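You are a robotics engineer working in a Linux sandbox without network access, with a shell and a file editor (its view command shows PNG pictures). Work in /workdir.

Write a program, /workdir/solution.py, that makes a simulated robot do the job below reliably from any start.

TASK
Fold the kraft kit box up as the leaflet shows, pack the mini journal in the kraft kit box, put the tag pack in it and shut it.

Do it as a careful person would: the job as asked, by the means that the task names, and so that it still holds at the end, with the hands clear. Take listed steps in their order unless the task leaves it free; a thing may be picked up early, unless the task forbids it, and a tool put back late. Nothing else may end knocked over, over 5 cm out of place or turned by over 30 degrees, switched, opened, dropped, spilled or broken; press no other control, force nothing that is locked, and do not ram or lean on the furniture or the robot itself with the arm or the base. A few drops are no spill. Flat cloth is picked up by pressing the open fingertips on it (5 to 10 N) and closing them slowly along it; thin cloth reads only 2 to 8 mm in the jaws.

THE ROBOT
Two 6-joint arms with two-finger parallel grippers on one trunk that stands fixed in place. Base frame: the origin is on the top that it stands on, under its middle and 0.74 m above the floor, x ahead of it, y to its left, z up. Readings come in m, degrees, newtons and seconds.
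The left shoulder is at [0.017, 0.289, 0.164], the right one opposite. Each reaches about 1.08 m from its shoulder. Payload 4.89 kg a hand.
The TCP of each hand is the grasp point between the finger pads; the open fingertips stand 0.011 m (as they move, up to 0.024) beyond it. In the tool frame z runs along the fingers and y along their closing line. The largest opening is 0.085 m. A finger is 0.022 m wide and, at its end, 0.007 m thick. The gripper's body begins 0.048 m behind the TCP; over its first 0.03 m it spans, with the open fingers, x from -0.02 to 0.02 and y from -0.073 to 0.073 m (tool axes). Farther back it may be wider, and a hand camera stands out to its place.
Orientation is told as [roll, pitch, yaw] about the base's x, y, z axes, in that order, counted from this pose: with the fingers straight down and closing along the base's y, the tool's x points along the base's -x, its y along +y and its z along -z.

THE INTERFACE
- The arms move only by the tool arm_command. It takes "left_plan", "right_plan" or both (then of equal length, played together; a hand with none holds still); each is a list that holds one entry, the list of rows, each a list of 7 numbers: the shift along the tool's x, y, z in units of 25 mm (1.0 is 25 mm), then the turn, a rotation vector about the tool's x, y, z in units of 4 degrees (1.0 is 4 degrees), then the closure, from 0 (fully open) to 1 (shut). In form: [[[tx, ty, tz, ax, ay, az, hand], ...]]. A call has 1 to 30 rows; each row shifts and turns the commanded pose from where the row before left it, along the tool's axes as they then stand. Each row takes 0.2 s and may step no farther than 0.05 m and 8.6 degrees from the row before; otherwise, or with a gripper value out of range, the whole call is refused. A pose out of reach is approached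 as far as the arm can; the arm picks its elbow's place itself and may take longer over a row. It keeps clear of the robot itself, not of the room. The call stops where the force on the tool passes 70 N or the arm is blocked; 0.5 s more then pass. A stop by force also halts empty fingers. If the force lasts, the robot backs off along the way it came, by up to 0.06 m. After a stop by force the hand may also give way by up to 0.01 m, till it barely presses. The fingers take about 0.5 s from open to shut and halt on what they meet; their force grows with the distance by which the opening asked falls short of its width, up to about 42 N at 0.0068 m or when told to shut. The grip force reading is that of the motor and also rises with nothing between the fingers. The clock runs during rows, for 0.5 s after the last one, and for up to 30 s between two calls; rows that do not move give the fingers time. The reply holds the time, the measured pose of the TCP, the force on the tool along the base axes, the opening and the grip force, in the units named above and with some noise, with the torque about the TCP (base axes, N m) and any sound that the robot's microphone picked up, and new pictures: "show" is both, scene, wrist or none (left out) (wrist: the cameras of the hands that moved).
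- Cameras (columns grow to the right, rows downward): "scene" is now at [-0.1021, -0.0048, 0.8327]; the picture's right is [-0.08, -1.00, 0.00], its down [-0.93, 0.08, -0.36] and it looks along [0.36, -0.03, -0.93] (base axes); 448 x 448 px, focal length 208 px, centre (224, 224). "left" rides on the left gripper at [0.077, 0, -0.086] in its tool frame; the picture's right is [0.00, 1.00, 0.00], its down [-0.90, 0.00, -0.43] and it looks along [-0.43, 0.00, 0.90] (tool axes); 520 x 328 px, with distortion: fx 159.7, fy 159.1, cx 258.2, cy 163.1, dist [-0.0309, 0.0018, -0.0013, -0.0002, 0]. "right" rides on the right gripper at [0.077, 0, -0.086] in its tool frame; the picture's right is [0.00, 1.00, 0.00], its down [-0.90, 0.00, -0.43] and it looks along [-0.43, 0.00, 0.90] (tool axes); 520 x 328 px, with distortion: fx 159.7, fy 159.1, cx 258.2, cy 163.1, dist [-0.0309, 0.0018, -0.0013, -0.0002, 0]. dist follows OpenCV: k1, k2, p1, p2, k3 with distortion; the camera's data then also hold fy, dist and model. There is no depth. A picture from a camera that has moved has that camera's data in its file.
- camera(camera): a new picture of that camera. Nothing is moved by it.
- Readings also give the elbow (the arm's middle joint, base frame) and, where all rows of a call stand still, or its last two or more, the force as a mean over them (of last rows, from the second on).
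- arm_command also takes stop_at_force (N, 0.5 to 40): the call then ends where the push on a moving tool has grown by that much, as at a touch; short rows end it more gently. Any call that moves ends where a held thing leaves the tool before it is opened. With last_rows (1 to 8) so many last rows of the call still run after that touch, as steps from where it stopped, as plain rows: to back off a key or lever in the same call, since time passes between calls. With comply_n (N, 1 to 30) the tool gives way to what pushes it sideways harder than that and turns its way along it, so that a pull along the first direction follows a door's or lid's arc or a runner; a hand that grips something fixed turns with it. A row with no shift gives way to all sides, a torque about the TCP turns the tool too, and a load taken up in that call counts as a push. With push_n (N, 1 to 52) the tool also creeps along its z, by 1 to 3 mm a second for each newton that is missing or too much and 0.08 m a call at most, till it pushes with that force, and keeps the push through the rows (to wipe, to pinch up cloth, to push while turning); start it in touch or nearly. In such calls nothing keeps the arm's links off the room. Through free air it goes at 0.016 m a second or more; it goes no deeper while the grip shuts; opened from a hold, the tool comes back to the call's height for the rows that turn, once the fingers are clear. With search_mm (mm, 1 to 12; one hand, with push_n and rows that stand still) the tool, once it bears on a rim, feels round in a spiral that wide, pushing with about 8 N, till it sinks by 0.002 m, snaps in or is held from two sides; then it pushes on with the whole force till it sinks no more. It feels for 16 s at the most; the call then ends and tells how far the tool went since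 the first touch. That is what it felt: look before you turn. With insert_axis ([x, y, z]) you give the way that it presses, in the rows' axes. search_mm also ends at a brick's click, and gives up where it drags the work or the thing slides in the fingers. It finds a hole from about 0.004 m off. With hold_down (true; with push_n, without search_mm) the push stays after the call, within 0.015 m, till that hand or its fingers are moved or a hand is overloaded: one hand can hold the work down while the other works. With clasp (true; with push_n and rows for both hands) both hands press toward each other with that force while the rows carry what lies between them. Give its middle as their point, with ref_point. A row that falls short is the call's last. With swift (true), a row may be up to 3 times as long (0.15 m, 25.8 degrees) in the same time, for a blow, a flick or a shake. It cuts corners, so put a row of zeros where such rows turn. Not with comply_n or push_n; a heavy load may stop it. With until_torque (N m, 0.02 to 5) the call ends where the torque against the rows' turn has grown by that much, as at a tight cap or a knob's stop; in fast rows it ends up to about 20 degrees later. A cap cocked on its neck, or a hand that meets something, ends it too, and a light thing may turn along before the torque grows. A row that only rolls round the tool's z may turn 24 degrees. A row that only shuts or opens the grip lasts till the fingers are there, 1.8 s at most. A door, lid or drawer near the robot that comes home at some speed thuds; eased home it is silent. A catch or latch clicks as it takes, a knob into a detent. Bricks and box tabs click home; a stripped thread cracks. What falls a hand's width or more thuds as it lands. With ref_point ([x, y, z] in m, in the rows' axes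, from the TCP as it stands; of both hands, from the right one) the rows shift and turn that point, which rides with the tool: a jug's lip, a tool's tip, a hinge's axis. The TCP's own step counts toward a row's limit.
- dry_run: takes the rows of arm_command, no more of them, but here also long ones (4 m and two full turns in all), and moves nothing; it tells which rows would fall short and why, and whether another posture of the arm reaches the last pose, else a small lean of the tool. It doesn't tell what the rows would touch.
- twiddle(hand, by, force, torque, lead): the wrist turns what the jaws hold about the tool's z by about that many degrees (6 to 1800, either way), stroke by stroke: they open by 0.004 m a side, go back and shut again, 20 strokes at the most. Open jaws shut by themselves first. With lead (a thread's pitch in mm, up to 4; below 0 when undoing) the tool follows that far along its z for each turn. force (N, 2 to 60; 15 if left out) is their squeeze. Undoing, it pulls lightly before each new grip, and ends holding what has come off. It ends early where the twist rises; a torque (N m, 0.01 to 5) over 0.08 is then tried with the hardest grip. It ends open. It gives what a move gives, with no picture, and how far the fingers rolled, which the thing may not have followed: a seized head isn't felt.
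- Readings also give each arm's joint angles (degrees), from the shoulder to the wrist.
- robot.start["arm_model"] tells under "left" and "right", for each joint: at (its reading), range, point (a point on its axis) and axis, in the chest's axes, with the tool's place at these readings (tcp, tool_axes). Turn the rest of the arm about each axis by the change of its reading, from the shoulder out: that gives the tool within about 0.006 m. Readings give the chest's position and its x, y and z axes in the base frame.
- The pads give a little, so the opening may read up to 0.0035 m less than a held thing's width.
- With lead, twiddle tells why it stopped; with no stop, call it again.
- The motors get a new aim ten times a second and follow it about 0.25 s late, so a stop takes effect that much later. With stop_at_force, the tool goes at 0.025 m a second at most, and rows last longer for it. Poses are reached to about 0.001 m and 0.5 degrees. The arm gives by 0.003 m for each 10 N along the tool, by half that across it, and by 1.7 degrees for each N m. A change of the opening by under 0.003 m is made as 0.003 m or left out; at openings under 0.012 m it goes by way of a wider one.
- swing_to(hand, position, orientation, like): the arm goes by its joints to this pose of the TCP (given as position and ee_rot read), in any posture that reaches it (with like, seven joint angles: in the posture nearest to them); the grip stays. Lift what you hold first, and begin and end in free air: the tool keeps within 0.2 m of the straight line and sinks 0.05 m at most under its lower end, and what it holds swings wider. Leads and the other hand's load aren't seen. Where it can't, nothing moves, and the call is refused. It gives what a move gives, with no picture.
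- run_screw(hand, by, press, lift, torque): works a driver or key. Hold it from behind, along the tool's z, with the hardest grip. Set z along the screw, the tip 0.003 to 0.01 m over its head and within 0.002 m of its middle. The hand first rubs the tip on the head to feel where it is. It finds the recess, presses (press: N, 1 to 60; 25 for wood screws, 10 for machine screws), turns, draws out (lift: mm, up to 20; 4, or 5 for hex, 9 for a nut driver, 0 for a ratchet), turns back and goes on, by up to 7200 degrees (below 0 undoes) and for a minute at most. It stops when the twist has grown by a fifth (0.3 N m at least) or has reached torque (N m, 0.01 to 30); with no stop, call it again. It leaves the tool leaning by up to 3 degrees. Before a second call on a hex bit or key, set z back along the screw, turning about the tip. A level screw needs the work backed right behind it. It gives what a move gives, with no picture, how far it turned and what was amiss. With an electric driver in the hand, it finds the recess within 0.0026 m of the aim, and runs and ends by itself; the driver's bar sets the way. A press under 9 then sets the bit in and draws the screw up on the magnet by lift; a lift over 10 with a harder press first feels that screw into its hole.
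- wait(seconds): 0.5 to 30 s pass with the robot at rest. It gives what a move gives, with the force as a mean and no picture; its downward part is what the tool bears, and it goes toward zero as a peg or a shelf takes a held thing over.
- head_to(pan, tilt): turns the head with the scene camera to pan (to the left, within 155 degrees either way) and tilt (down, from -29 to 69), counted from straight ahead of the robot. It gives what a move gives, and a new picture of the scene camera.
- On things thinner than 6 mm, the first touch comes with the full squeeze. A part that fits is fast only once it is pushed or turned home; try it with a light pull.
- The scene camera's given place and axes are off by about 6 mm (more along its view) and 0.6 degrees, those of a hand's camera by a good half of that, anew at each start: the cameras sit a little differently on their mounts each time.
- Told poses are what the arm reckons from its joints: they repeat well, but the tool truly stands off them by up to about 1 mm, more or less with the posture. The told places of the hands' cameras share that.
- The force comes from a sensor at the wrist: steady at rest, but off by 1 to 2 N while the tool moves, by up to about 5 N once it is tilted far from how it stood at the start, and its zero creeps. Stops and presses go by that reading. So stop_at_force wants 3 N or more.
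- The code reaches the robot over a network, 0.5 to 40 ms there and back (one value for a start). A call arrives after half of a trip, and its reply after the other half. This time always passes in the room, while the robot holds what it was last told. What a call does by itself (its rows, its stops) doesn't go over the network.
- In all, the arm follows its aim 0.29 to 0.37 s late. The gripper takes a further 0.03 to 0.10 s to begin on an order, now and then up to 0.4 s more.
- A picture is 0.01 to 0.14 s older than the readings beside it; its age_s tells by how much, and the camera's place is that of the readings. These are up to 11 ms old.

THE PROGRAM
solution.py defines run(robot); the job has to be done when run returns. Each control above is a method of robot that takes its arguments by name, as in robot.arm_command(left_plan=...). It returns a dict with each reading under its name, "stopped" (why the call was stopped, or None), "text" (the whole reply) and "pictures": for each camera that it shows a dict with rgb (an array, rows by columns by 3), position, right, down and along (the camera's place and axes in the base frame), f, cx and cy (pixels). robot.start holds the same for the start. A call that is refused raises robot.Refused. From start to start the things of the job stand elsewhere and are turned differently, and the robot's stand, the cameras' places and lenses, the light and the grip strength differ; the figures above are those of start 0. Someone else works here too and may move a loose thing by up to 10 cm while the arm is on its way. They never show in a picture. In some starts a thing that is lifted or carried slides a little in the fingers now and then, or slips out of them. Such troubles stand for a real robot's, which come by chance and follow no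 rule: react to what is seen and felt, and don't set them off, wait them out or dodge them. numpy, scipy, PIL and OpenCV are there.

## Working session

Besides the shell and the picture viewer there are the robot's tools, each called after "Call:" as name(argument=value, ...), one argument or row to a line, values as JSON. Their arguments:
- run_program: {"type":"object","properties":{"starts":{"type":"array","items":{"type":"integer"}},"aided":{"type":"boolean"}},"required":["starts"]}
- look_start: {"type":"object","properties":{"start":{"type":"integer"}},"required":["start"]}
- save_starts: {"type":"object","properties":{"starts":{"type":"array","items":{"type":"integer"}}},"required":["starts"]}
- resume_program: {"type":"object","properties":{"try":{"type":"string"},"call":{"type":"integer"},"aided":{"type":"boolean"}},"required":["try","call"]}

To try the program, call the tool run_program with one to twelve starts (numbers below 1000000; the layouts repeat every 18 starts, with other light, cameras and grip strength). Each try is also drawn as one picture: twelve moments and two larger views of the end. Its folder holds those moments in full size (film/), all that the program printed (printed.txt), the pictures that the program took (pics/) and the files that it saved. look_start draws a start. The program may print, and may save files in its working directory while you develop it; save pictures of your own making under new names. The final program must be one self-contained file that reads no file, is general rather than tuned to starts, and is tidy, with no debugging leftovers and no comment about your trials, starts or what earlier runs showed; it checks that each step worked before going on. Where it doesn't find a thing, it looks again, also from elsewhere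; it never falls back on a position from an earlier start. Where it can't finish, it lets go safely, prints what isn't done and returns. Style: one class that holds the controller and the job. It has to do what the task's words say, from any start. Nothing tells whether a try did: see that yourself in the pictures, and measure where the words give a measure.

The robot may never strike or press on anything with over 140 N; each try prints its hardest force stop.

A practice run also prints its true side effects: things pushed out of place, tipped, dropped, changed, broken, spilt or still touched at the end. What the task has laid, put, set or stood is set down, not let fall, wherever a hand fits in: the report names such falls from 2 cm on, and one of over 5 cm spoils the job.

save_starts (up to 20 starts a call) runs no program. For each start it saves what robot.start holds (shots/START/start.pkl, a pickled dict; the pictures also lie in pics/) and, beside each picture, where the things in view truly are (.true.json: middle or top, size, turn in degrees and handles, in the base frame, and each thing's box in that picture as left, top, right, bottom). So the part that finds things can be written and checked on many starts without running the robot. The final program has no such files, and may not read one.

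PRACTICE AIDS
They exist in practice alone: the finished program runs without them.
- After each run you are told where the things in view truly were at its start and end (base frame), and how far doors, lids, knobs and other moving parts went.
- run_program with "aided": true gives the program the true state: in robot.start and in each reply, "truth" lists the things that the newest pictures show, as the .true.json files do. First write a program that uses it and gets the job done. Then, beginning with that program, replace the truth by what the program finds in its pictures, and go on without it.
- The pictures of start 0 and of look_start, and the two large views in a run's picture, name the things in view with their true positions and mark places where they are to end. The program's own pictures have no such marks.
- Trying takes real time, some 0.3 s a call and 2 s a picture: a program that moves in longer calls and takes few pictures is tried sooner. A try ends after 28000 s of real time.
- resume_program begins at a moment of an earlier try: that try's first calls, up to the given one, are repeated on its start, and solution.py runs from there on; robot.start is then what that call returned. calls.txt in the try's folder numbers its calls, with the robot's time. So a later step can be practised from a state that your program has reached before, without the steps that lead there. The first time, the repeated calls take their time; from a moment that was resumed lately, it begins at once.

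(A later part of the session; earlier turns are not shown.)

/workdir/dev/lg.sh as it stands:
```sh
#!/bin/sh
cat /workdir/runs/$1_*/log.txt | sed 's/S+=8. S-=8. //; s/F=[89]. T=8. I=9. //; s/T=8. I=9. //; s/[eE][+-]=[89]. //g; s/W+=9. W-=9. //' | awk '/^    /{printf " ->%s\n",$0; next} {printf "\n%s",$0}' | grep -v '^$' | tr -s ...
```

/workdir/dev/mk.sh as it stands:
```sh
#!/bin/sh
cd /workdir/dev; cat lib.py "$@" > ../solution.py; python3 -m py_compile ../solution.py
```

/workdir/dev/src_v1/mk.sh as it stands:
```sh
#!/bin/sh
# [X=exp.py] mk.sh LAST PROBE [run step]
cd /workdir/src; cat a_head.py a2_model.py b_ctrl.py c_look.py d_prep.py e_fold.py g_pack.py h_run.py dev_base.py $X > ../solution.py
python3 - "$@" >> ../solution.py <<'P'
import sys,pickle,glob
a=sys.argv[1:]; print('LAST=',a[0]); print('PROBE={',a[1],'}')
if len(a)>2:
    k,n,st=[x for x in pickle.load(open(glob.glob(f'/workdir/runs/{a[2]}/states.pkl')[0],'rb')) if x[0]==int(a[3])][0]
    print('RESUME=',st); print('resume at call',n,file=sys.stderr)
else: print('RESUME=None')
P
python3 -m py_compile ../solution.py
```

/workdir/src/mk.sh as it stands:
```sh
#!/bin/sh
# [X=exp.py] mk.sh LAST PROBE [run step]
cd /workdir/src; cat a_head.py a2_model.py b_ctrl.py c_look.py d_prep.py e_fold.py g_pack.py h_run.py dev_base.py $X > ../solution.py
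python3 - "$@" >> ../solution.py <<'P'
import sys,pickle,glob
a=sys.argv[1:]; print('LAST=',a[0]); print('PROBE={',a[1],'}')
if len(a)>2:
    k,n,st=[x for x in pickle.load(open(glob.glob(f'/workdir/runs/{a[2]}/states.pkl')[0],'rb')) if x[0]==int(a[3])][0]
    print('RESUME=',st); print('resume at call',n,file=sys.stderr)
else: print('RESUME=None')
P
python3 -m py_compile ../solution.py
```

```bash
cd /workdir/src; cat e_fold.py
```

```text
    # ---------------------------------------------------------------- folding
    # A crease keeps only part of a bend, so each panel is bent well past its goal and held there.

    def pin(self, hand, x, y, push=None, level=CARD):
        """A fingertip over a spot of the box, or pressing it down with this force."""
        z = level + EDGE * sin(15) + (6.0 if push is None else -GIVE * push)
        return self.at(x, y, z, tool_axes(90 * SIDE[hand], 15))

    def wall_grip(self, hand, y, z, lean=0.0, back=0.0, opening=WALL_GRIP):
        """Astride the front wall, the wrist leaning to the hand's own side."""
        return self.at(65.5, y + SIDE[hand] * back * sin(lean), z + back * cos(lean),
                       tool_axes(90 * SIDE[hand], lean), opening)

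    def take_wall(self, hand, y, z, lean=0.0):
        self.travel(height=self.headroom(), **{hand: self.wall_grip(hand, y, z, lean, 50, 30)})
        self.descend(**{hand: self.wall_grip(hand, y, z, lean, 0, 30)})
        if not WALL_GRIP + 0.8 < self.grip(hand, WALL_GRIP) < 13.0:
            raise RuntimeError("the front wall is not between the fingers")

    def leave_wall(self, hand):
        self.grip(hand, 30.0)
        self.move(speed=80.0, **{hand: [self.backed(hand, 65.0)]})

    def slide_box(self, station, y, z, lean=0.0):
        """Slides the box, whose front wall the right hand holds, to a station and lets go."""
        path = []
        for self.box in np.linspace(self.box, station, 5):
            path.append(self.wall_grip("right", y, z, lean))
        self.move(speed=55.0, spin=20.0, right=path)
        self.leave_wall("right")

    def beside(self, hand, x, spots):
        """A path on the hand's own side of the box, by the (y, z) of the inner edge of its fingertips."""
        return [self.at(x, SIDE[hand] * (y + EDGE), z, tool_axes(90 * SIDE[hand])) for y, z in spots]

    def fold_over(self, hand, x, edge, over, away):
        """Presses on a flat panel's edge, takes it up and bends it over; the other hand holds the card down."""
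        holder, spot = OTHER[hand], (x, -44 * SIDE[hand])
        self.travel(**{holder: self.pin(holder, *spot), hand: self.beside(hand, x, [(edge + 9, 5)])[0]})
        self.move(speed=15.0, **{holder: [self.pin(holder, *spot, push=42)]})
        self.trim(hand)
        self.move(speed=12.0, **{hand: self.beside(hand, x, [(edge + 9, HOVER), (edge + 2, HOVER), (edge + 1, -0.3),
                                                             (edge - 4.5, -0.3), (edge - 5, 4), (edge - 7, 10)])})
        self.move(speed=27.0, **{hand: self.beside(hand, x, over)})
        self.pause(5.5)
        self.move(speed=50.0, **{hand: self.beside(hand, x, away)})
        self.move(speed=60.0, **{holder: [self.raised(holder, 65)]})

    def fold_side(self, hand):
        self.fold_over(hand, 0, 125.5, over=[(115.5, 18), (110, 25), (100, 26), (88, 25), (66, 22), (57, 15)],
                       away=[(88, 28), (100, 30), (105, 60)])

    def fold_ear(self, hand, end):
        """Sweeps an ear round its upright crease; end is 1 at the front and -1 at the back."""
        side, holder = SIDE[hand], OTHER[hand]

        def finger(angle, z=None):
            facing = min(angle, 75)
            clear = CARD / 2 + EDGE * abs(cos(angle - facing)) + 10 * abs(sin(angle - facing))
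            return self.at(end * (65.7 + 33 * cos(angle) + clear * sin(angle)), side * (90 - 33 * sin(angle) + clear * cos(angle)),
                           z or np.interp(angle, (0, 70, 110), (12, 16, 26)),
                           tool_axes(bearing((end * sin(facing), side * cos(facing))), np.interp(angle, (70, 110), (8, 0))))

        spot = (-25 if end > 0 else 0, -48 * side)
        self.travel(**{holder: self.pin(holder, *spot), hand: self.at(97 * end, 119 * side, 12, tool_axes(90 * side, 8))})
        self.move(speed=15.0, **{holder: [self.pin(holder, *spot, push=18)]})
        self.move(speed=60.0, **{hand: [finger(angle) for angle in (0, 20, 45, 60, 80, 90, 110, 125, 147)]})
        self.pause(4.5)
        self.move(**{hand: [finger(angle) for angle in (120, 100, 80, 60)] + [finger(60, 65)]})
        self.move(**{holder: [self.raised(holder, 65)]})

    def straighten_sides(self):
        self.travel(**{hand: self.beside(hand, 0, [(110, 28)])[0] for hand in HANDS})
        self.move(speed=30.0, **{hand: self.beside(hand, 0, [(95, 28), (86, 28)]) for hand in HANDS})
        self.pause(2)
        self.move(speed=75.0, **{hand: self.beside(hand, 0, [(105, 28), (105, 60)]) for hand in HANDS})

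    def lift_front_edge(self):
        """One finger presses on the blank's front edge and takes it up; the other, kept low, takes it over."""
        def fingers(*stages):
            path = []
            for first_x, first_z, second_x, second_z in stages:
                span = np.array([first_x - second_x, 34.0, first_z - second_z])
                across = span / np.linalg.norm(span)
                axes = turn(bearing(across) - 90) @ turn(np.degrees(np.arcsin(across[2])), (1, 0, 0)) @ tool_axes(0)
                path.append(self.at(*(second_x + EDGE, -22, second_z) + span / 2, axes, np.linalg.norm(span) - 7))
            return path

        self.travel(right=fingers((163, 5, 168, 6))[0])
        self.trim("right")
        self.move(speed=15.0, right=fingers((155.5, 2, 160.5, 3), (155.5, -1, 160.5, 1.5)))
        self.move(speed=6.0, right=fingers((149.8, -1, 155.5, 1.5)))
        self.move(speed=20.0, right=fingers((149.5, 6, 155, 2), (148.7, 13, 154, 2)))
        self.move(speed=10.0, right=fingers((149.2, 13, 149.2, 2), (154, 13, 149.2, 2)))
        self.move(speed=30.0, right=fingers(*((x + 5, z + 11, x, z) for x, z in ((147, 10), (143.5, 20), (137, 30), (128, 39), (114, 48)))))

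    def hold_base(self):
        self.travel(height=self.headroom(), left=self.pin("left", -35, 45))
        self.move(speed=15.0, left=[self.pin("left", -35, 45, push=36)])

    def raise_front_wall(self):
        """Pushes the front wall upright and creases its top over the ears."""
        def finger(*spots):
            return [self.at(x + EDGE, -15, z, tool_axes(0)) for x, z in spots]

        self.hold_base()
        if self.folds["front wall"] < 25:
            self.lift_front_edge()
        else:
            self.travel(height=110.0, right=finger((135, 40))[0])
        self.move(speed=40.0, right=finger((94, 61), (76, 68), (68, 72), (54, 70), (54, 70)))
        self.move(speed=25.0, right=finger((41, 59), (29, 47), (22, 43), (22, 34), (24, 27), (25.5, 24)))
        self.pause(5)
        self.move(speed=75.0, right=finger((20, 36), (14, 50), (14, 95)))
        self.move(speed=60.0, left=[self.raised("left", 75)])

    def roll_inner_wall(self):
        """Pinches the inner wall down over the ears, and presses its tabs into their slots."""
        def jaws(rear_x, rear_z, front_x, front_z):
            lean = np.degrees(np.arctan2(rear_z - front_z, front_x - rear_x))
            return self.at((rear_x + front_x) / 2, -30, (rear_z + front_z) / 2, tool_axes(-90, lean, 0),
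                           np.hypot(front_x - rear_x, front_z - rear_z))

        def tilted(rear_x):  # one fingertip pushes the inner wall's foot, the other pad backs the wall's top
            rise = (rear_x - 55.5) * 15 / 32
            return jaws(rear_x, 9, rear_x + np.sqrt(15 ** 2 - rise ** 2), 9 + rise)

        self.hold_base()
        self.travel(height=100.0, right=jaws(60, 130, 130, 82))
        self.move(speed=75.0, right=[jaws(42, 72, 111, 25)])
        self.move(speed=40.0, right=[jaws(10, 70, 72, 27)] * 2)
        for tips in ((36, 45, 71.5, 24), (42, 30, 71.5, 22), (50, 14, 71.5, 14), (48, 9, 71.5, 9), (55.5, 9, 70.5, 9)):
            self.move(speed=20.0, spin=15.0, right=[jaws(*tips)] * 3)
        self.move(speed=80.0, left=[self.raised("left", 65)] + [self.pin("left", 64, 70, level=z) for z in (56, 44)])
        for foot in (66.0, 67.0, 68.0):
            self.move(speed=15.0, left=[self.pin("left", 64, 70, push=0, level=45)])
            self.move(spin=10.0, right=[tilted(foot)])
            self.move(speed=10.0, left=[self.pin("left", 64, 70, push=40, level=42)])
            self.pause(1)
            self.move(spin=10.0, right=[tilted(61.0), jaws(55.5, 9, 71.5, 9)])
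            if self.clicks > 1:
                break
        self.pause(4)
        self.move(speed=60.0, left=[self.raised("left", 75), self.pin("left", -35, 90, level=75)])
        self.leave_wall("right")
        if not self.clicks:
            raise RuntimeError("the tabs have not clicked home")
        self.folds.update({"wall top": 85.0, "inner wall": 94.0, "left front ear": 89.0, "right front ear": 89.0})

    def fold_wing(self, hand):
        self.fold_over(hand, -183, 112.9, over=[(102.5, 16), (97, 21), (91, 21), (82, 20), (66, 18), (58, 16), (51, 11)],
                       away=[(58, 17), (68, 22), (82, 24), (97, 24), (102, 60)])

    def lift_lid(self):
        """Swings the lid and the back wall up by the left wing, far enough for a finger to get behind."""
        def grip(angle, opening=0.0, back=0.0):
            lean = angle - 12
            return self.at(-69 - 130 * cos(angle) + 12 * sin(angle) + back * sin(lean), 80,
                           CARD / 2 + 130 * sin(angle) + 12 * cos(angle) + back * cos(lean), tool_axes(180, lean, 0), opening)

        self.travel(left=grip(0, 32, 50))
        self.descend(left=grip(0, 32))
        if not 1.5 < self.grip("left", 0.0) < 5.0:
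            raise RuntimeError("the wing is not between the fingers")
        self.move(speed=75.0, spin=25.0, left=[grip(angle) for angle in range(10, 71, 10)])
        self.pause(3)
        self.move(speed=75.0, spin=25.0, left=[grip(angle) for angle in (60, 50, 40, 32)])
        self.grip("left", 32.0)
        self.move(speed=100.0, left=[grip(32, 32, 60)])
        self.folds["back wall"] = 31.0

    def fold_back_wall_and_flap(self):
        """Pushes the back wall upright by the flap's edge, then pinches the flap and bends it."""
        def behind(angle, opening=FULL_OPENING, gap=0.0):
            return self.at(-69 - 197 * cos(angle) - CARD / 2 - gap + max(opening, CARD) / 2, 45, 197 * sin(angle) - 21,
                           tool_axes(90), opening)

        def on_flap(angle, bend, opening=0.0, back=0.0):
            lean = angle - 90 + bend
            return self.at(-69 - 167 * cos(angle) + (7.5 + back) * sin(lean), 45,
                           CARD / 2 + 167 * sin(angle) + (7.5 + back) * cos(lean), tool_axes(90, lean, 0), opening)

        self.take_wall("right", -55, 22, 20)
        if self.folds["back wall"] < 22:
            self.lift_lid()
        start = self.folds["back wall"]
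        self.travel(height=self.headroom(), left=behind(start, gap=20))
        self.move(speed=70.0, left=[behind(angle) for angle in np.linspace(start, 91, 8)])
        self.move(speed=50.0, left=[behind(91, opening) for opening in (60, 40, 20, 0, 0, 0)])
        if not 1.5 < self.width("left") < 5.0:
            raise RuntimeError("the flap is not between the fingers")
        self.pause(5)
        self.move(speed=60.0, spin=20.0, left=[on_flap(91 - 45 * share, 102 * share) for share in np.linspace(0.1, 1, 10)])
        self.pause(3)
        self.move(speed=60.0, spin=25.0, left=[on_flap(45, bend) for bend in (85, 70, 57)])
        self.grip("left", 26.0)
        self.move(speed=80.0, left=[on_flap(45, 57, 26, 55)])
        self.slide_box(PACK_STATION, -55, 22, 20)
```

```bash
cd /workdir/src; cat g_pack.py h_run.py dev_base.py
```

```text
    # ---------------------------------------------------------------- packing and shutting

    def carry_in(self, name):
        """Picks a thing up by its long sides and sets it down on its seat in the box."""
        _, width, _ = ITEM_SIZE[name]
        self.find_item(name)
        if np.linalg.norm(self.items[name][:2] - self.parking_spot(self.nearer_hand(name))) > 45:
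            self.park(name)
        hand, place = self.nearer_hand(name), self.items[name]
        self.travel(height=self.headroom(), **{OTHER[hand]: self.resting(OTHER[hand])})
        middle = wrist_roll_middle(hand, np.array([*place[:2], 0]), TOOL_DOWN)
        axes = tool_axes(middle + (place[2] - middle + 90) % 180 - 90)
        self.travel(**{hand: (np.array([*place[:2], 3.0]), axes, FULL_OPENING - 5)})
        self.grip(hand, width + 4)
        squeeze = width - 6
        if abs(self.grip(hand, squeeze) - width + 1) > 3:
            raise RuntimeError(f"the {name} is not between the fingers")

        self.load = (hand, self.aim[hand])
        seat = np.array(ITEM_SEAT[name])
        self.move(speed=90.0, **{hand: self.route(hand, self.at(*seat, 53, tool_axes(180), squeeze), 53)})
        held, score = search_box(self.look(hand), self.mount_errors, name, self.box, 50.0)
        if self.width(hand) < width - 4:
            raise RuntimeError(f"the {name} has slipped out of the fingers")
        if score > 0.45:  # it may sit off the middle of the fingers
            seat[0] += np.clip(seat[0] - held[0], -30, 30)
        self.move(speed=40.0, **{hand: [self.at(*seat, 53, tool_axes(180), squeeze)]})
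        self.trim(hand)
        if self.move(guard=4.0, **{hand: [self.at(*seat, 14, tool_axes(180), squeeze)]}) and self.aim[hand][0][2] > 30:
            raise RuntimeError(f"the {name} has met the rim of the box")
        self.move(speed=8.0, guard=4.0, **{hand: [self.at(*seat, 4, tool_axes(180), squeeze)]})
        self.load = None
        self.grip(hand, width + 8)
        self.move(speed=80.0, **{hand: [self.raised(hand, 75)]})

    def slide_to_seat(self, name, place):
        """Slides a thing within the box with a fingertip on its top."""
        hand = "left" if ITEM_SEAT[name][1] > 0 else "right"
        self.take_wall(OTHER[hand], -50 * SIDE[hand], 24, 15)
        self.drag(hand, CARD + ITEM_SIZE[name][2], [
            self.at(x, y, 0, tool_axes(90 * SIDE[hand] + heading)) for x, y, heading in np.linspace(place, (*ITEM_SEAT[name], 0), 4)])
        self.leave_wall(OTHER[hand])

    def pack(self, name):
        """Brings a thing into the box, till it is seen to lie clear of where the wings and the flap go."""
        for _ in range(4):
            place, score = search_box(self.look_at_box(), self.mount_errors, name, self.box, CARD)
            extent = np.abs(on_table(place, item_faces(name)[0][0])).max(axis=0)
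            if score > 0.45 and extent[0] < 56 and extent[1] < 75 and abs(place[1] - ITEM_SEAT[name][1]) < 7:
                return
            self.bring_to(PACK_STATION)
            if score > 0.45:
                self.slide_to_seat(name, place)
            else:
                self.carry_in(name)
        raise RuntimeError(f"the {name} does not lie in its place")

    def shut(self):
        """Pushes the lid over with one fingertip, which then curls the flap in behind the front wall."""
        def finger(x, z, lean=0.0):  # by the rear edge of its tip
            return self.at(x + EDGE * cos(lean), 0, z - EDGE * sin(lean), tool_axes(0, lean))

        def on_flap(lid, flap, inward=0.0, lean=5.0):
            return finger(-69 + 128 * sin(lid) + 11 * sin(lid + flap) - 1.5 * cos(lid + flap) - inward,
                          41.5 + 128 * cos(lid) + 11 * cos(lid + flap) + 1.5 * sin(lid + flap), lean)

        def backstop(x, z, y=0.0):
            return self.at(x - EDGE, y, z, tool_axes(180))

        wall, lid = self.folds["back wall"], self.folds["back wall"] + self.folds["lid"]
        x, z = -69 - 39 * cos(wall) - 128 * cos(lid), 39 * sin(wall) + 128 * sin(lid)
        self.take_wall("left", 48, 27, 40)
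        self.travel(height=self.headroom(), right=finger(x - 2 * EDGE - 12, z - 16))
        arc = [finger(-69 - 2 * EDGE - 167 * cos(angle), 167 * sin(angle) - 20)
               for angle in (54, 65, 80, 90) if angle > bearing((-69 - x, z)) + 4]
        self.move(speed=90.0, right=arc + [finger(-70, 143), finger(-40, 139), finger(-5, 138)])
        self.move(speed=40.0, right=[finger(17, 137), on_flap(42.5, 60, lean=0)])
        self.grip("left", 30.0)
        self.move(left=[self.backed("left", 90), backstop(-40, 70, 150), backstop(-90, 70, 130), backstop(-90, 70), backstop(-90, 15)])
        self.move(speed=20.0, left=[backstop(-69.5, 15)])
        for pose in ((50, 70, 0), (58, 80, 1), (64, 92, 2), (70, 104, 3), (74, 106, 3), (78, 104, 3), (81, 102, 2.5)):
            self.move(speed=25.0, spin=15.0, right=[on_flap(*pose)])
        self.move(speed=20.0, right=[finger(56, 46.5, 5)] * 2)
        self.move(speed=10.0, right=[finger(60, 47, 5), finger(66, 48, 5)])
        self.move(speed=75.0, right=[finger(68, 85, 5), finger(25, 85)])
        self.move(speed=20.0, right=[finger(25, 41)])
        self.pause(5)
        self.move(speed=12.0, right=[finger(25, 52)])
        self.move(speed=40.0, right=[finger(25, 90)], left=[backstop(-90, 20)])

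    # ---------------------------------------------------------------- the job

    def fold(self, station, action, goal):
        """Makes a fold at its station, and checks that its creases stay near the angles of the goal."""
        self.bring_to(station)
        try:
            action()
        except (RuntimeError, self.robot.Refused):
            self.let_go()
            self.look_at_box(goal)
            raise
        self.look_at_box(goal)
        for name, angle in goal.items():
            if self.folds[name] < angle - 13:
                raise RuntimeError(f"the {name} stays at {self.folds[name]:.0f} degrees")

    def steps(self):
        def fold(station, action, *arguments, **goal):
            return partial(self.fold, station, partial(action, *arguments),
                           {name.replace("_", " "): angle for name, angle in goal.items()})

        return [
            ("find the things and make room for the folding", self.prepare),
            ("fold the right side up", fold(FRONT_STATION, self.fold_side, "right", right_side=85)),
            ("fold the left side up", fold(FRONT_STATION, self.fold_side, "left", left_side=85)),
            ("fold the right front ear in", fold(FRONT_STATION, self.fold_ear, "right", 1, right_front_ear=85, right_side=78)),
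            ("fold the left front ear in", fold(FRONT_STATION, self.fold_ear, "left", 1, left_front_ear=85, left_side=78)),
            ("set the sides upright", fold(FRONT_STATION, self.straighten_sides, left_side=86, right_side=86)),
            ("fold the front wall up", fold(FRONT_STATION, self.raise_front_wall, front_wall=48, wall_top=46, inner_wall=26)),
            ("lock the inner wall", fold(FRONT_STATION, self.roll_inner_wall, front_wall=89)),
            ("fold the right back ear in", fold(BACK_STATION, self.fold_ear, "right", -1, right_back_ear=87, right_side=88)),
            ("fold the left back ear in", fold(BACK_STATION, self.fold_ear, "left", -1, left_back_ear=87, left_side=88)),
            ("fold the lid's right wing in", fold(BACK_STATION, self.fold_wing, "right", right_wing=96)),
            ("fold the lid's left wing in", fold(BACK_STATION, self.fold_wing, "left", left_wing=96)),
            ("fold the back wall up and the flap in", fold(BACK_STATION, self.fold_back_wall_and_flap, back_wall=42, flap=56)),
            ("pack the mini journal", partial(self.pack, "mini journal")),
            ("put the tag pack in", partial(self.pack, "tag pack")),
            ("shut the box", fold(PACK_STATION, self.shut, back_wall=87, lid=92, flap=90)),
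        ]

    def attempt(self, what, step):
        for _ in range(4):
            try:
                step()
                return True
            except (RuntimeError, self.robot.Refused) as trouble:
                print(f"Trying to {what}: {trouble}.")
                with contextlib.suppress(RuntimeError, self.robot.Refused):
                    self.let_go()
        return False

    def do_job(self):
        steps = self.steps()
        while steps and self.attempt(*steps[0]):
            steps.pop(0)
        self.attempt("take the hands clear", lambda: self.travel(
            height=self.headroom(), **{hand: self.resting(hand) for hand in HANDS}))
        print("Not done: " + "; ".join(what for what, _ in steps) + "." if steps else "The box is folded, packed and shut.")


def run(robot):
    KitBoxPacker(robot).do_job()


import pickle,sys
SHORT={'right side':'S+','left side':'S-','right front ear':'E+','left front ear':'E-','front wall':'F','wall top':'T','inner wall':'I','right back ear':'e+','left back ear':'e-','back wall':'B','lid':'L','right lid wing':'W+','left lid wing':'W-','lid flap':'P'}
MINE={'left side':'S+','right side':'S-','left front ear':'E+','right front ear':'E-','front wall':'F','wall top':'T','inner wall':'I','left back ear':'e+','right back ear':'e-','back wall':'B','lid':'L','left wing':'W+','right wing':'W-','flap':'P'}
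def f3(v,n=1): return '['+' '.join(f'{x:.{n}f}' for x in v)+']'
PROBE=()
ONCE=False
class Dev(KitBoxPacker):
    def __init__(s,robot):
        s.logf=open('log.txt','w'); s.vlog=open('moves.txt','w'); s.tr={}; s.now={}; s.shots=[]; s.n=0; s.states=[]; s.fits=[]
        outer=s
        class Count:
            def __getattr__(_,k):
                a=getattr(robot,k)
                if k not in('arm_command','wait','camera','head_to','swing_to'): return a
                def f(**kw):
                    outer.n+=1; r=a(**kw)
                    if k=='camera': outer.take(r)
                    return r
                return f
        super().__init__(Count()); s.take(robot.start)
    def log(s,*a): print(f"{s.reply['t']:.0f}s",*a,file=s.logf,flush=True); print('##',*a,file=s.vlog,flush=True)
    def take(s,r):
        s.now={t['name']:t for t in r.get('truth',[])}; s.tr.update(s.now)
    def true_box(s):
        t=s.tr['kraft kit box']; ys=[t['yaw']-90]
        for q in s.now.values():
            off={'front wall':90,'back wall':-90,'lid':-90,'lid flap':-90,'left side':180,'right side':0}.get(q['name'][14:])
            if off is not None and 'axis' in q: ys.append(ys[0]+wrap(bearing(q['axis'])+off-ys[0]))
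        return np.array([t['centre'][0]*1000,t['centre'][1]*1000,wrap(np.mean(ys[1:] or ys))])
    def true_item(s,n):
        t=s.tr[n]; return np.array([t['centre'][0]*1000,t['centre'][1]*1000,wrap(t['yaw']+90)])
    def angles(s,only=None):
        a={n[14:]:t['now'] for n,t in s.tr.items() if 'now' in t}
        if only is None:
            seen=s.__dict__.setdefault('shown',{}); new={k:v for k,v in a.items() if abs(v-seen.get(k,0))>(8 if 'ear' in k else 2.5)}; seen.update(new)
            return ' '.join(f"{b}{new[k]:.0f}" for k,b in SHORT.items() if k in new)
        r=' '.join(f"{b}{a[k]:.0f}" for k,b in SHORT.items() if k in a and b[0] in only)
        if only=='FTI':
            A=np.cumsum([a.get(k,0) for k in('front wall','wall top','inner wall')]); r+=' tab'+f3([69+cos(A)@[39,7,40.4],1.5+sin(A)@[39,7,40.4]])
        return r
    def err(s,place=None):
        if 'kraft kit box' not in s.tr: return ''
        e=(s.box if place is None else place)-s.true_box(); return 'err'+f3([*(turn(-s.box[2])@[e[0],e[1],0])[:2],wrap(e[2])])
    def look(s,*c):
        v=super().look(*c); tag=sys._getframe(1).f_code.co_name
        s.shots.append(dict(tag=tag,step=s.step,pics=[(x.camera,x.picture) for x in v],truth=dict(s.tr),box=s.box,folds=dict(s.folds),mount=dict(s.mount_errors),t=s.reply['t']))
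        return v
    def fit_box(s,views,place,shape,loose=()):
        r=super().fit_box(views,place,shape,loose); s.shots[-1].update(goal=loose,box=place); s.fits.append(r); return r
    def look_at_box(s,goal=None):
        before=s.box.copy(); s.fits=[]
        try: return super().look_at_box(goal)
        finally: s.log(f' look',*[f'{f[0]:.2f}' for f in s.fits if f[1] is s.box],*[f'{MINE[n]}{s.folds[n]:.0f}' for n in goal or()],'moved',f3(s.box-before,0),s.err(),s.angles())
    def find_box(s,*a,**k):
        s.fits=[]; super().find_box(*a,**k); s.log(f' find_box {max(f[0] for f in s.fits):.2f}',f3(s.box,0),s.err())
    def note(s,r):
        super().note(r)
        if 'click' in r['text'] and 'row' not in sys._getframe(1).f_locals and sys._getframe(1).f_code.co_name=='pause': s.log(' click in pause')
    def attempt(s,what,step):
        def logged():
            try: step()
            except Exception as e:
                s.log('FAIL',repr(e)[:200])
                if ONCE: raise SystemError
                raise
        return super().attempt(what,logged)
    def calibrate(s):
        super().calibrate(); s.log(' calib',f3(s.mount_errors['left']),f3(s.mount_errors['right']),s.err())
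    def spot_item(s,name,views):
        r=super().spot_item(name,views)
        if r and name in s.tr: e=s.items[name]-s.true_item(name); s.log(' ',name,f3(s.items[name],0),'err',f3([e[0],e[1],(e[2]+90)%180-90],0))
        else: s.log(' ',name,r and f3(s.items[name],0))
        return r
    def move(s,*a,**k):
        try: return super().move(*a,**k)
        finally:
            f=sys._getframe(1); names=[]
            while f: names.append(f.f_code.co_name); f=f.f_back
            names=[n for n in names if n not in('<lambda>','move')]
            name=names[0] if names[0] not in('travel','grip','descend','hold_bend') else next(n for n in names if n not in('travel','grip','descend','hold_bend'))+'.'+names[0]
            r=s.reply; t=f"{name} {r['t']:.0f}s"; B=turn(-s.box[2]) if s.box is not None else np.eye(3); O=np.array([*s.box[:2],0]) if s.box is not None else np.zeros(3)
            for h in HANDS:
                F=B@r.get(h+'_mean force',r[h+'_wrist_force'])
                if h in k:
                    p,R,w=s.measured(h); e=B@(p-s.aim[h][0])
                    t+=f" |{h[0].upper()} {f3(B@(p-O))}"+(f" e{f3(e)}" if np.linalg.norm(e)>1.2 else '')+(f" F{f3(F,0)}" if np.linalg.norm(F)>1.8 else '')+(f" w{w:.1f}" if .5<w<84 else '')
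                elif np.linalg.norm(F)>5: t+=f" |{h[0]}F{f3(F,0)}"
            x=[l[:170] for l in r['text'].split('\n') if not l.startswith(('t:','left_','right_','chest','head','left joints','right joints','pictures','truth')) and l!='stopped: None']
            if name in PROBE and s.tr:
                s.robot.camera(camera='scene'); s.robot.camera(camera=next(h for h in HANDS if h in k)); t+=' -> '+s.angles(PROBE[name])+' '+s.err()
            if x: s.log(' !!',t,*x)
            else: print(t,file=s.vlog,flush=True)
    def state(s): return {k:getattr(s,k) for k in('box','folds','items','mount_errors','calibrated','aim')}
    def dump(s): pickle.dump(s.shots,open('shots.pkl','wb')); pickle.dump(s.states,open('states.pkl','wb'))
_sb=search_box
def search_box(views,m,name,box,level):
    p,sc=_sb(views,m,name,box,level); s=DEV[0]; t=s.now.get(name)
    if sc>.25 or level>10: s.log(f'  inbox@{level:.0f}',f3(p,0),f'{sc:.2f}',t and 'true'+f3([*(turn(-box[2])@(np.array(t['centre'])*1000-[*box[:2],0])),(t['yaw']-box[2])%180-90],0))
    return p,sc
DEV=[]
def run(robot):
    s=Dev(robot); DEV.append(s); first=0
    if RESUME: first,st=pickle.loads(RESUME); s.__dict__.update(st)
    try:
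        for k,(what,step) in list(enumerate(s.steps()))[first:LAST+1]:
            s.step=k; s.states.append((k,s.n,pickle.dumps((k,s.state())))); s.log(f'[{k}] call {s.n}',what)
            if not s.attempt(what,step): s.log('GAVE UP'); break
        else: s.log('DONE',s.angles('SEFTIeBLWP'))
    except SystemError: pass
    finally: s.states.append((99,s.n,pickle.dumps((s.step+1,s.state())))); s.dump()
```

Call:
resume_program(
  try="053_start4",
  call=60,
  aided=true,
)

```text
start 4: the program ran to its end; ended at 284 s after 83 calls; force stops 0; side effects: none; picture: runs/055_start4/film.png
truly, at the start (base frame, m): kraft kit box middle [0.199, -0.034, 0.002], turned 126.0 degrees; mini journal middle [0.116, -0.285, 0.009], turned -95.0 degrees; kraft kit box inside top [0.198, -0.035, 0.003], turned 126.0 degrees; tag pack middle [0.19, 0.202, 0.008], turned 126.0 degrees; kraft kit box inner wall middle [0.307, 0.045, 0.002], turned to 0.0 degrees (shut 90.0, open 0.0); kraft kit box left front ear middle [0.334, -0.066, 0.002], turned to -0.0 degrees (shut 90.0, open 0.0)
truly, at the end (base frame, m): kraft kit box middle [0.219, 0.017, 0.002], turned 54.0 degrees; mini journal middle [0.304, -0.272, 0.009], turned -133.0 degrees; kraft kit box inside top [0.218, 0.018, 0.003], turned 54.0 degrees; tag pack middle [0.305, 0.275, 0.008], turned 155.0 degrees; kraft kit box right side middle [0.271, 0.087, 0.021], turned to 87.9 degrees (shut 90.0, open 0.0); kraft kit box left side middle [0.168, -0.053, 0.021], turned to 89.0 degrees (shut 90.0, open 0.0); kraft kit box right front ear middle [0.311, 0.028, 0.022], turned to 85.2 degrees (shut 90.0, open 0.0); kraft kit box left front ear middle [0.237, -0.074, 0.021], turned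 to 86.0 degrees (shut 90.0, open 0.0); kraft kit box right back ear middle [0.206, 0.145, 0.021], turned to -22.4 degrees (shut 90.0, open 0.0); kraft kit box left back ear middle [0.093, -0.011, 0.021], turned to -27.3 degrees (shut 90.0, open 0.0); kraft kit box inner wall middle [0.284, -0.031, 0.055], turned to 15.1 degrees (shut 90.0, open 0.0); kraft kit box front wall middle [0.285, -0.031, 0.017], turned to 51.7 degrees (shut 90.0, open 0.0); kraft kit box back wall middle [0.147, 0.069, 0.002], turned to 0.0 degrees (shut 90.0, open 0.0); kraft kit box right lid wing middle [0.135, 0.198, 0.002], turned to 0.1 degrees (shut 90.0, open 0.0); kraft kit box left lid wing middle [0.021, 0.042, 0.002], turned to 0.1 degrees (shut 90.0, open 0.0); kraft kit box lid middle [0.08, 0.118, 0.002], turned to -0.0 degrees (shut 90.0, open 0.0)
truly, parts that move: kraft kit box inner wall turns from 90 (shut) to 0 (open) degrees: 0 at the start, -0.3 to 31.6 on the way, 15.1 at the end; kraft kit box left front ear turns from 90 (shut) to 0 (open) degrees: -0 at the start, -55.1 to 147.9 on the way, 86 at the end; kraft kit box left side turns from 90 (shut) to 0 (open) degrees: 0 at the start, 0 to 153.3 on the way, 89 at the end; kraft kit box right front ear turns from 90 (shut) to 0 (open) degrees: 0 at the start, -48.1 to 146.7 on the way, 85.2 at the end; kraft kit box left back ear turns from 90 (shut) to 0 (open) degrees: 0 at the start, -55 to 0.4 on the way, -27.3 at the end; kraft kit box wall top turns from 90 (shut) to 0 (open) degrees: 0 at the start, -0.2 to 98.5 on the way, 56.6 at the end; kraft kit box back wall turns from 90 (shut) to 0 (open) degrees: -0 at the start, -0 to 0.3 on the way, 0 at the end; kraft kit box front wall turns from 90 (shut) to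 0 (open) degrees: -0 at the start, -0 to 90.7 on the way, 51.7 at the end
```

```bash
cd /workdir; cat runs/055_start4/log.txt | cut -c1-330; grep -E "raise_front|roll_inner" runs/055_start4/moves.txt | cut -c1-250
```

```text
121s [1] call 0 fold the right side up
150s  look 0.66 S-90 moved [1 1 -0] err[-0.2 -0.8 -0.1] S-89 E--27 e--27
150s [2] call 12 fold the left side up
178s  look 0.63 S+90 moved [0 0 0] err[-0.7 0.1 -0.1] S+88 E+-22 e+-22
178s [3] call 24 fold the right front ear in
202s  look 0.68 E-85 S-82 moved [0 -0 -0] err[-0.4 -0.0 -0.1] S-80 E-86
202s [4] call 35 fold the left front ear in
226s  look 0.73 E+84 S+82 moved [0 0 0] err[-0.4 0.1 -0.1] S+80 E+85
226s [5] call 46 set the sides upright
239s  look 0.73 S+89 S-90 moved [0 0 -0] err[0.1 -0.5 -0.1] S+88 S-89
239s [6] call 55 fold the front wall up
284s  look 0.82 F49 T64 I9 moved [0 0 -0] err[0.1 -0.3 0.0] F52 T57 I15
284s FAIL RuntimeError('the inner wall stays at 9 degrees')
raise_front_wall 265s |lF[-5 -0 28] |R [65.9 -14.3 70.6] e[0.9 0.7 0.6] F[2 -0 0] -> S+87 S-88 E+89 E-89 F83 T37 I6 err[-0.5 0.3 0.3]
raise_front_wall 268s |lF[-5 -0 28] |R [35.6 -13.5 27.3] e[-0.9 1.5 3.3] F[-2 -0 8] -> S+90 S-90 E+90 E-90 F91 T98 I31 err[-1.3 -0.3 0.3]
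raise_front_wall 277s |lF[-1 -1 32] |R [24.3 -15.7 94.5] -> S+88 S-89 E+85 E-86 F52 T57 I15 err[-1.3 -0.3 0.3]
raise_front_wall 279s |L [-35.6 44.2 74.3] e[-0.6 -0.8 -0.7] -> S+88 S-89 E+85 E-86 F52 T57 I15 err[0.1 -0.5 0.3]
```

```bash
cd /workdir; sh lg.sh 053 | cut -c1-1500; grep -h -E "raise_front_wall.*->" runs/04[5-9]*/moves.txt runs/05[0-4]*/moves.txt | cut -c1-220 | head -40; diff dev/e_fold_v2.py src/e_fold.py
```

```text
== 053_start0
 [0] min[123 -282 -87] tag[153 191 10]err[-5 -3 -0] fb 0.85 [155 -19 13] err[-4.9 -1.9 -0.2] min[304 -273 59] tag[304 282 47] fb 0.64 [210 15 -35] err[-1.7 -4.9 -0.2] cal[-0.7 -0.5 0.0] [1] S-83 [2] S+83 [3] S-76 E-84 [4] S+77 E+83 [5] S+84 S-83 [6] F52 T57 I14 [7] click2 S+88 S-88 F89 T82 I97 [8] e-86 [9] e+88 [10] W-96 [11] W+96 [12] T77 I102 B41 W+90 P56 [13] min[303 -273 59] inbox@50 [-2 -33 0] 0.71 true[-3 -33 61 0] inbox@3 [-4 -34 0] 0.71 true[-3 -34 12 0] [14] tag[305 279 47] inbox@50 [0 39 0] 0.79 true[-1 38 60 0] inbox@3 [-6 38 0] 0.77 true[-5 38 11 0] [15] B87 L94 P86
  DONE S+89 S-89 E+90 E-90 F90 T75 I103 e+90 e-90 B87 L94 W+91 W-95 P86
== 053_start1
 [0] min[210 -301 -75] tag[258 181 -52]err[-5 -2 0] fb 0.69 [202 -95 -11] err[-1.8 -5.4 0.4] min[304 -288 -86] tag[308 278 -33] fb 0.67 [209 16 -35] err[0.2 -5.8 0.1] cal[-0.3 -0.4 0.0] [1] S-84 E--8 e--8 [2] S+83 [3] S-77 E-84 [4] S+77 E+83 [5] S+84 S-84 [6] 0.59 mv[-17 13 -6] err[-0.6 -3.0 -0.5] S+66 S-66 E+94 E-94 F69 T23 I-14
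  FAIL RuntimeError('the wall top stays at 6 degrees')
 
  !! nudge_blank.descend 288s |L [-0.3 111.7 36.6] F[0 0 2] |R [0.2 -111.0 36.7] F[1 -1 2] stopped in row 7 (left hand): the force on the tool changed by as much as was asked; the commanded pose now lies on the row's line, as far along as the tool got
 
  FAIL RuntimeError('a hand met something on its way down')
 
  !! nudge_blank.descend 295s |L [0.5 110.6 36.6] F[0 0 2] |R [-0.3 -111.3 36.8] stopped in row 6 (right hand): the force on the tool changed by as much as was asked; the commanded pose now lies on the row's line, as far along as the tool got
 
  FAIL RuntimeError('a hand met something on its way down')
 
  !! nudge_blank.descend 303s |L [0.0 111.3 36.6] F[0 0 2] |R [-0.2 -110.1 37.3] stopped in row 6 (right hand): the force on the tool changed by as much as was asked; the commanded pose now lies on the row's line, as far along as the tool got
 
  FAIL RuntimeError('a hand met something on its way down')
 
  GAVE UP
== 053_start3
 [0] min[143 -237 30] tag[230 210 42] fb 0.85 [170 17 14] err[0.5 0.6 0.1] min[302 -274 -4] tag[302 269 62] fb 0.68 [208 22 -34] err[0.7 1.4 0.4] cal[-0.4 -0.0 0.2] [1] S-83 [2] S+84 [3] S-76 E-84 [4] S+77 E+84 [5] S+84 S-83 [6] F52 T57 I15 [7] click2 S+88 S-88 F89 T81 I98 [8] e-86 [9] e+88 [10] W-95 [11] W+96 [12] T76 I103 B41 W+90 P56 [13] min[302 -274 -5] inbox@50 [-2 -33 0] 0.70 true[-3 -33 60 0]
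  !! carry_in 569s |R [-3.4 -32.2 6.0] e[-0.0 -0.0 1.2] w57.2 stopped in row 7 (right hand): the force on the tool changed by as much as was asked; the commanded pose now lies on the row's line, as far along as the tool got
  inbox@3 [-6 -33 0] 0.70 true[-5 -32 12 -1] [14] tag[303 272 61] inbox@50 [-2 38 0] 0.83 true[-2 38 60 0] inbox@3 [-2 39 0] 0.82 true[-3 38 11 0] [15] B87 L93 P86
  DONE S+89 S-89 E+90 E-90 F90 T74 I104 e+90 e-90 B87 L93 W+91 W-94 P86
== 053_start4
 [0] min[118 -286 -5] tag[190 201 36] fb 0.70 [197 -36 36] err[-2.6 -0.6 0.3] min[303 -270 -43] tag[305 275 65] fb 0.58 [217 14 -35] err[0.5 -1.5 0.6] cal[-0.3 -0.5 0.2] [1] S-83 [2] S+84 [3] S-76 E-84 [4] S+77 E+83 [5] S+84 S-83 [6] F52 T57 I13 [7] S+88 S-88 F89 T71 I106
  FAIL RuntimeError('the tabs have not clicked home')
  T74
  FAIL RuntimeError('the tabs have not clicked home')
  click2 T89 I90 [8] e-87 [9] e+88 [10] W-97 [11] W+96 [12] B40 W+91 P56 [13] min[303 -272 -44] inbox@50 [0 -32 0] 0.73 true[-1 -32 62 0] inbox@3 [-7 -34 0] 0.69 true[-7 -33 12 0] [14] tag[304 274 65] inbox@50 [-1 38 -3] 0.80 true[-2 39 59 0]
  !! carry_in 750s |L [-4.9 37.8 6.3] w50.0 stopped in row 7 (left hand): the force on the tool changed by as much as was asked; the commanded pose now lies on the row's line, as far along as the tool got
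  inbox@3 [-4 38 0] 0.82 true[-4 38 11 0] [15] T86 B87 L94 P86
  DONE S+89 S-89 E+90 E-90 F89 T86 I93 e+89 e-89 B87 L94 W+91 W-96 P86
raise_front_wall 255s |lF[-7 -1 32] |R [105.4 -14.8 62.0] F[4 1 1] -> S+84 S-84 E+83 E-83 F47 T42 I9 err[-0.5 -1.0 0.4]
raise_front_wall 256s |lF[-6 -0 33] |R [86.9 -14.7 68.2] F[3 -1 -1] -> S+82 S-83 E+85 E-85 F68 T35 I6 err[-0.5 -1.0 0.4]
raise_front_wall 257s |lF[-6 -1 32] |R [78.8 -14.4 72.4] F[3 0 -1] -> S+82 S-83 E+86 E-86 F74 T34 I6 err[-0.5 -1.0 0.4]
raise_front_wall 258s |lF[-6 -1 32] |R [64.8 -14.3 70.4] F[3 0 2] -> S+82 S-83 E+88 E-89 F85 T35 I6 err[-0.5 -1.0 0.4]
raise_front_wall 260s |lF[-6 -1 33] |R [62.0 -13.8 65.0] e[0.0 1.2 1.0] F[2 1 3] -> S+82 S-83 E+92 E-91 F90 T36 I6 err[-0.5 -1.0 0.4]
raise_front_wall 261s |lF[-6 -0 32] |R [59.1 -14.0 59.5] e[0.1 1.0 1.5] F[2 1 4] -> S+82 S-83 E+95 E-95 F91 T43 I8 err[-0.5 -1.0 0.4]
raise_front_wall 262s |lF[-6 -0 32] |R [57.6 -14.0 55.1] e[-0.4 1.0 2.1] F[2 1 6] -> S+82 S-83 E+97 E-96 F91 T51 I10 err[-0.5 -1.0 0.4]
raise_front_wall 263s |lF[-6 -0 32] |R [56.2 -14.2 50.4] e[-0.8 0.8 2.4] F[0 -1 6] -> S+83 S-83 E+99 E-99 F91 T61 I10 err[-0.5 -1.0 0.4]
raise_front_wall 264s |lF[-5 -1 32] |R [56.1 -13.9 45.0] e[-0.9 1.1 2.0] F[-1 0 6] -> S+85 S-85 E+99 E-99 F89 T75 I11 err[-0.5 -1.0 0.4]
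raise_front_wall 265s |lF[-5 -1 32] |R [56.7 -14.3 42.4] e[-0.3 0.7 5.4] F[-0 -2 14] -> S+87 S-87 E+97 E-97 F88 T85 I7 err[-0.5 -1.0 0.4]
9c9
<     def wall_grip(self, hand, y, z, lean=0.0, back=0.0, opening=0.0):
---
>     def wall_grip(self, hand, y, z, lean=0.0, back=0.0, opening=WALL_GRIP):
17c17
<         if not 7.0 < self.grip(hand, 0.0) < 11.5:
---
>         if not WALL_GRIP + 0.8 < self.grip(hand, WALL_GRIP) < 13.0:
32,51c32,51
<     def mirrored(self, x, spots):
<         """Paths for both hands with the inner edges of their fingertips at these (y, z) and (-y, z)."""
<         return {hand: [self.at(x, SIDE[hand] * (y + EDGE), z, tool_axes(90 * SIDE[hand])) for y, z in spots]
<                 for hand in HANDS}
< 
<     def fold_pair(self, x, edge, lift, under, over, away, seconds):
<         """Prises two opposite panels up by their edges, gets under them and bends them over."""
<         self.travel(**{hand: path[0] for hand, path in self.mirrored(x, [(edge + 9, 5)]).items()})
<         self.trim(*HANDS)
<         self.move(speed=15.0, **self.mirrored(x, [(edge + 9, HOVER), (edge, HOVER), (edge - 0.5, -0.5)] + lift))
<         self.move(speed=40.0, **self.mirrored(x, under))
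<         self.move(speed=27.0, **self.mirrored(x, over))
<         self.pause(seconds)
<         self.move(speed=50.0, **self.mirrored(x, away))
< 
<     def fold_sides(self):
<         self.fold_pair(0, 125.5, lift=[(117, -0.5), (117, 0), (116, 6), (114.5, 11), (113, 17), (112, 22), (112, 22)],
<                        under=[(124, 15), (132, 10), (132, 2)],
<                        over=[(124, 2), (119, 13), (111, 24), (100, 25), (88, 25), (66, 22), (62, 17)],
<                        away=[(88, 28), (100, 30), (105, 60)], seconds=6)
---
>     def beside(self, hand, x, spots):
>         """A path on the hand's own side of the box, by the (y, z) of the inner edge of its fingertips."""
>         return [self.at(x, SIDE[hand] * (y + EDGE), z, tool_axes(90 * SIDE[hand])) for y, z in spots]
> 
>     def fold_over(self, hand, x, edge, over, away):
>         """Presses on a flat panel's edge, takes it up and bends it over; the other hand holds the card down."""
>         holder, spot = OTHER[hand], (x, -44 * SIDE[hand])
>         self.travel(**{holder: self.pin(holder, *spot), hand: self.beside(hand, x, [(edge + 9, 5)])[0]})
>         self.move(speed=15.0, **{holder: [self.pin(holder, *spot, push=42)]})
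>         self.trim(hand)
>         self.move(speed=12.0, **{hand: self.beside(hand, x, [(edge + 9, HOVER), (edge + 2, HOVER), (edge + 1, -0.3),
>                                                              (edge - 4.5, -0.3), (edge - 5, 4), (edge - 7, 10)])})
>         self.move(speed=27.0, **{hand: self.beside(hand, x, over)})
>         self.pause(5.5)
>         self.move(speed=50.0, **{hand: self.beside(hand, x, away)})
>         self.move(speed=60.0, **{holder: [self.raised(holder, 65)]})
> 
>     def fold_side(self, hand):
>         self.fold_over(hand, 0, 125.5, over=[(115.5, 18), (110, 25), (100, 26), (88, 25), (66, 22), (57, 15)],
>                        away=[(88, 28), (100, 30), (105, 60)])
73,74c73,74
<         self.travel(**{hand: path[0] for hand, path in self.mirrored(0, [(110, 28)]).items()})
<         self.move(speed=30.0, **self.mirrored(0, [(95, 28), (86, 28)]))
---
>         self.travel(**{hand: self.beside(hand, 0, [(110, 28)])[0] for hand in HANDS})
>         self.move(speed=30.0, **{hand: self.beside(hand, 0, [(95, 28), (86, 28)]) for hand in HANDS})
76c76
<         self.move(speed=75.0, **self.mirrored(0, [(105, 28), (105, 60)]))
---
>         self.move(speed=75.0, **{hand: self.beside(hand, 0, [(105, 28), (105, 60)]) for hand in HANDS})
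102c102
<         """Pushes the front wall upright, flattens its top over the ears and bends the inner wall down."""
---
>         """Pushes the front wall upright and creases its top over the ears."""
107c107,110
<         self.lift_front_edge()
---
>         if self.folds["front wall"] < 25:
>             self.lift_front_edge()
>         else:
>             self.travel(height=110.0, right=finger((135, 40))[0])
109,112c112,113
<         self.move(speed=20.0, right=finger((48, 58), (46, 48), (46, 37)))
<         self.pause(4)
<         self.move(speed=25.0, right=finger((40, 43.5), (22, 43), (22, 34), (24, 27), (25.5, 24)))
<         self.pause(4)
---
>         self.move(speed=25.0, right=finger((41, 59), (29, 47), (22, 43), (22, 34), (24, 27), (25.5, 24)))
>         self.pause(5)
134,139c135,140
<         self.move(speed=10.0, left=[self.pin("left", 64, 70, push=6, level=44)])
<         for _ in range(2):
<             for foot in (64.0, 66.0, 62.0):
<                 self.move(spin=8.0, right=[tilted(foot)])
<                 self.move(speed=10.0, left=[self.pin("left", 64, 70, push=34, level=42)])
<             self.pause(4)
---
>         for foot in (66.0, 67.0, 68.0):
>             self.move(speed=15.0, left=[self.pin("left", 64, 70, push=0, level=45)])
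>             self.move(spin=10.0, right=[tilted(foot)])
>             self.move(speed=10.0, left=[self.pin("left", 64, 70, push=40, level=42)])
>             self.pause(1)
>             self.move(spin=10.0, right=[tilted(61.0), jaws(55.5, 9, 71.5, 9)])
141a143
>         self.pause(4)
148,152c150,152
<     def crease_wings(self):
<         self.fold_pair(-183, 112.9, lift=[(105, -1), (105, 0), (104, 5), (102.5, 10), (101, 15), (100.5, 18), (100.5, 18)],
<                        under=[(113, 12), (120, 8), (120, 2)],
<                        over=[(111, 2), (107, 10), (101, 19), (92, 20), (82, 20), (66, 18), (58, 16), (51, 11)],
<                        away=[(58, 17), (68, 22), (82, 24), (97, 24), (102, 60)], seconds=5.5)
---
>     def fold_wing(self, hand):
>         self.fold_over(hand, -183, 112.9, over=[(102.5, 16), (97, 21), (91, 21), (82, 20), (66, 18), (58, 16), (51, 11)],
>                        away=[(58, 17), (68, 22), (82, 24), (97, 24), (102, 60)])
```

```bash
cd /workdir; grep -h -E "look .* F[0-9]+ T-?[0-9]+ I-?[0-9]+ moved" runs/04[0-9]*/log.txt runs/05[0-5]*/log.txt | cut -c1-200; git -C /workdir status 2>/dev/null | head -2; ls dev
```

```text
267s  look 0.86 F49 T64 I10 moved [-1 0 -0] err[-0.8 -0.2 0.0] F52 T57 I15
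324s  look 0.69 F36 T63 I26 moved [2 -1 0] err[0.1 -0.2 0.1] F41
379s  look 0.85 F46 T67 I10 moved [0 -0 -0] err[-1.0 -0.0 0.0] F50
434s  look 0.84 F50 T63 I13 moved [1 -0 0] err[-1.9 -0.0 -0.3] 
251s  look 0.82 F48 T64 I11 moved [0 -0 -0] err[-0.9 -0.4 -0.1] F52 T57 I14
306s  look 0.82 F49 T64 I11 moved [1 -0 0] err[-0.6 -0.2 -0.5] 
359s  look 0.78 F41 T69 I12 moved [1 -0 0] err[-0.2 -0.3 -0.4] F46
413s  look 0.81 F44 T68 I10 moved [0 0 -0] err[-1.1 -0.3 -0.4] F49
260s  look 0.86 F50 T63 I9 moved [0 0 -0] err[-0.6 -0.1 0.0] F52 T57 I13
318s  look 0.87 F51 T63 I9 moved [0 -1 -0] err[-1.1 -0.4 -0.1] T59
372s  look 0.81 F36 T75 I15 moved [1 -0 0] err[-0.6 -0.5 0.0] F42
427s  look 0.86 F51 T63 I10 moved [1 -0 -0] err[-0.2 -0.2 -0.1] F52
252s  look 0.82 F48 T67 I8 moved [-0 -0 -0] err[-0.5 -0.0 -0.1] S+86 S-82 E+84 E-84 F52 T57 I13 e+-9
300s  look 0.88 F88 T71 I94 moved [1 0 -0] err[-0.7 0.3 -0.2] S+88 S-88 F89 T79 I100
368s  look 0.88 F88 T71 I94 moved [0 -1 -1] err[-0.2 -0.0 -0.2] T85 I94
433s  look 0.88 F88 T72 I94 moved [0 0 -1] err[-1.1 -0.2 -0.2] 
499s  look 0.88 F88 T72 I94 moved [-0 -0 -1] err[-0.3 0.3 0.1] 
251s  look 0.82 F49 T65 I9 moved [-1 0 -0] err[-1.2 -0.0 -0.2] S+86 S-82 E+84 E-84 F52 T57 I15 e+-9
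289s  look 0.87 F49 T66 I8 moved [0 0 -0] err[-1.4 -0.1 0.2] F52 T57 I14
277s  look 0.59 F69 T6 I6 moved [-17 13 -6] err[-0.6 -3.0 -0.5] S+66 S-66 E+94 E-94 F69 T23 I-14
283s  look 0.86 F47 T67 I8 moved [-1 1 -0] err[-1.7 0.3 0.0] F52 T57 I15
287s  look 0.87 F48 T66 I7 moved [0 0 -0] err[-0.8 -0.2 0.1] F52 T57 I13
284s  look 0.82 F49 T64 I9 moved [0 0 -0] err[0.1 -0.3 0.0] F52 T57 I15
e1.py
e10.py
e11.py
e12.py
e13.py
e14.py
e15.py
e16.py
e17.py
e18.py
e2.py
e3.py
e4.py
e5.py
e6.py
e7.py
e8.py
e9.py
e_fold_v2.py
lg.sh
lib.py
mk.sh
src_v1
st1.py
st2.py
st3.py
t.py
top.py
util.py
```

```bash
cd /workdir/src; sed -i 's/front_wall=48, wall_top=46, inner_wall=26/front_wall=49, wall_top=62, inner_wall=10/' h_run.py; sh mk.sh 7 "'roll_inner_wall':'FTI'" 055_start4 99; echo "ONCE=True" >> ../solution.py; tail -3 ../runs/055_start4/calls.txt | cut -c1-200; wc -l ../runs/055_start4/calls.txt
```

```text
141 284.2 s wait
142 284.2 s camera
143 284.3 s camera
143 ../runs/055_start4/calls.txtresume at call 83
```

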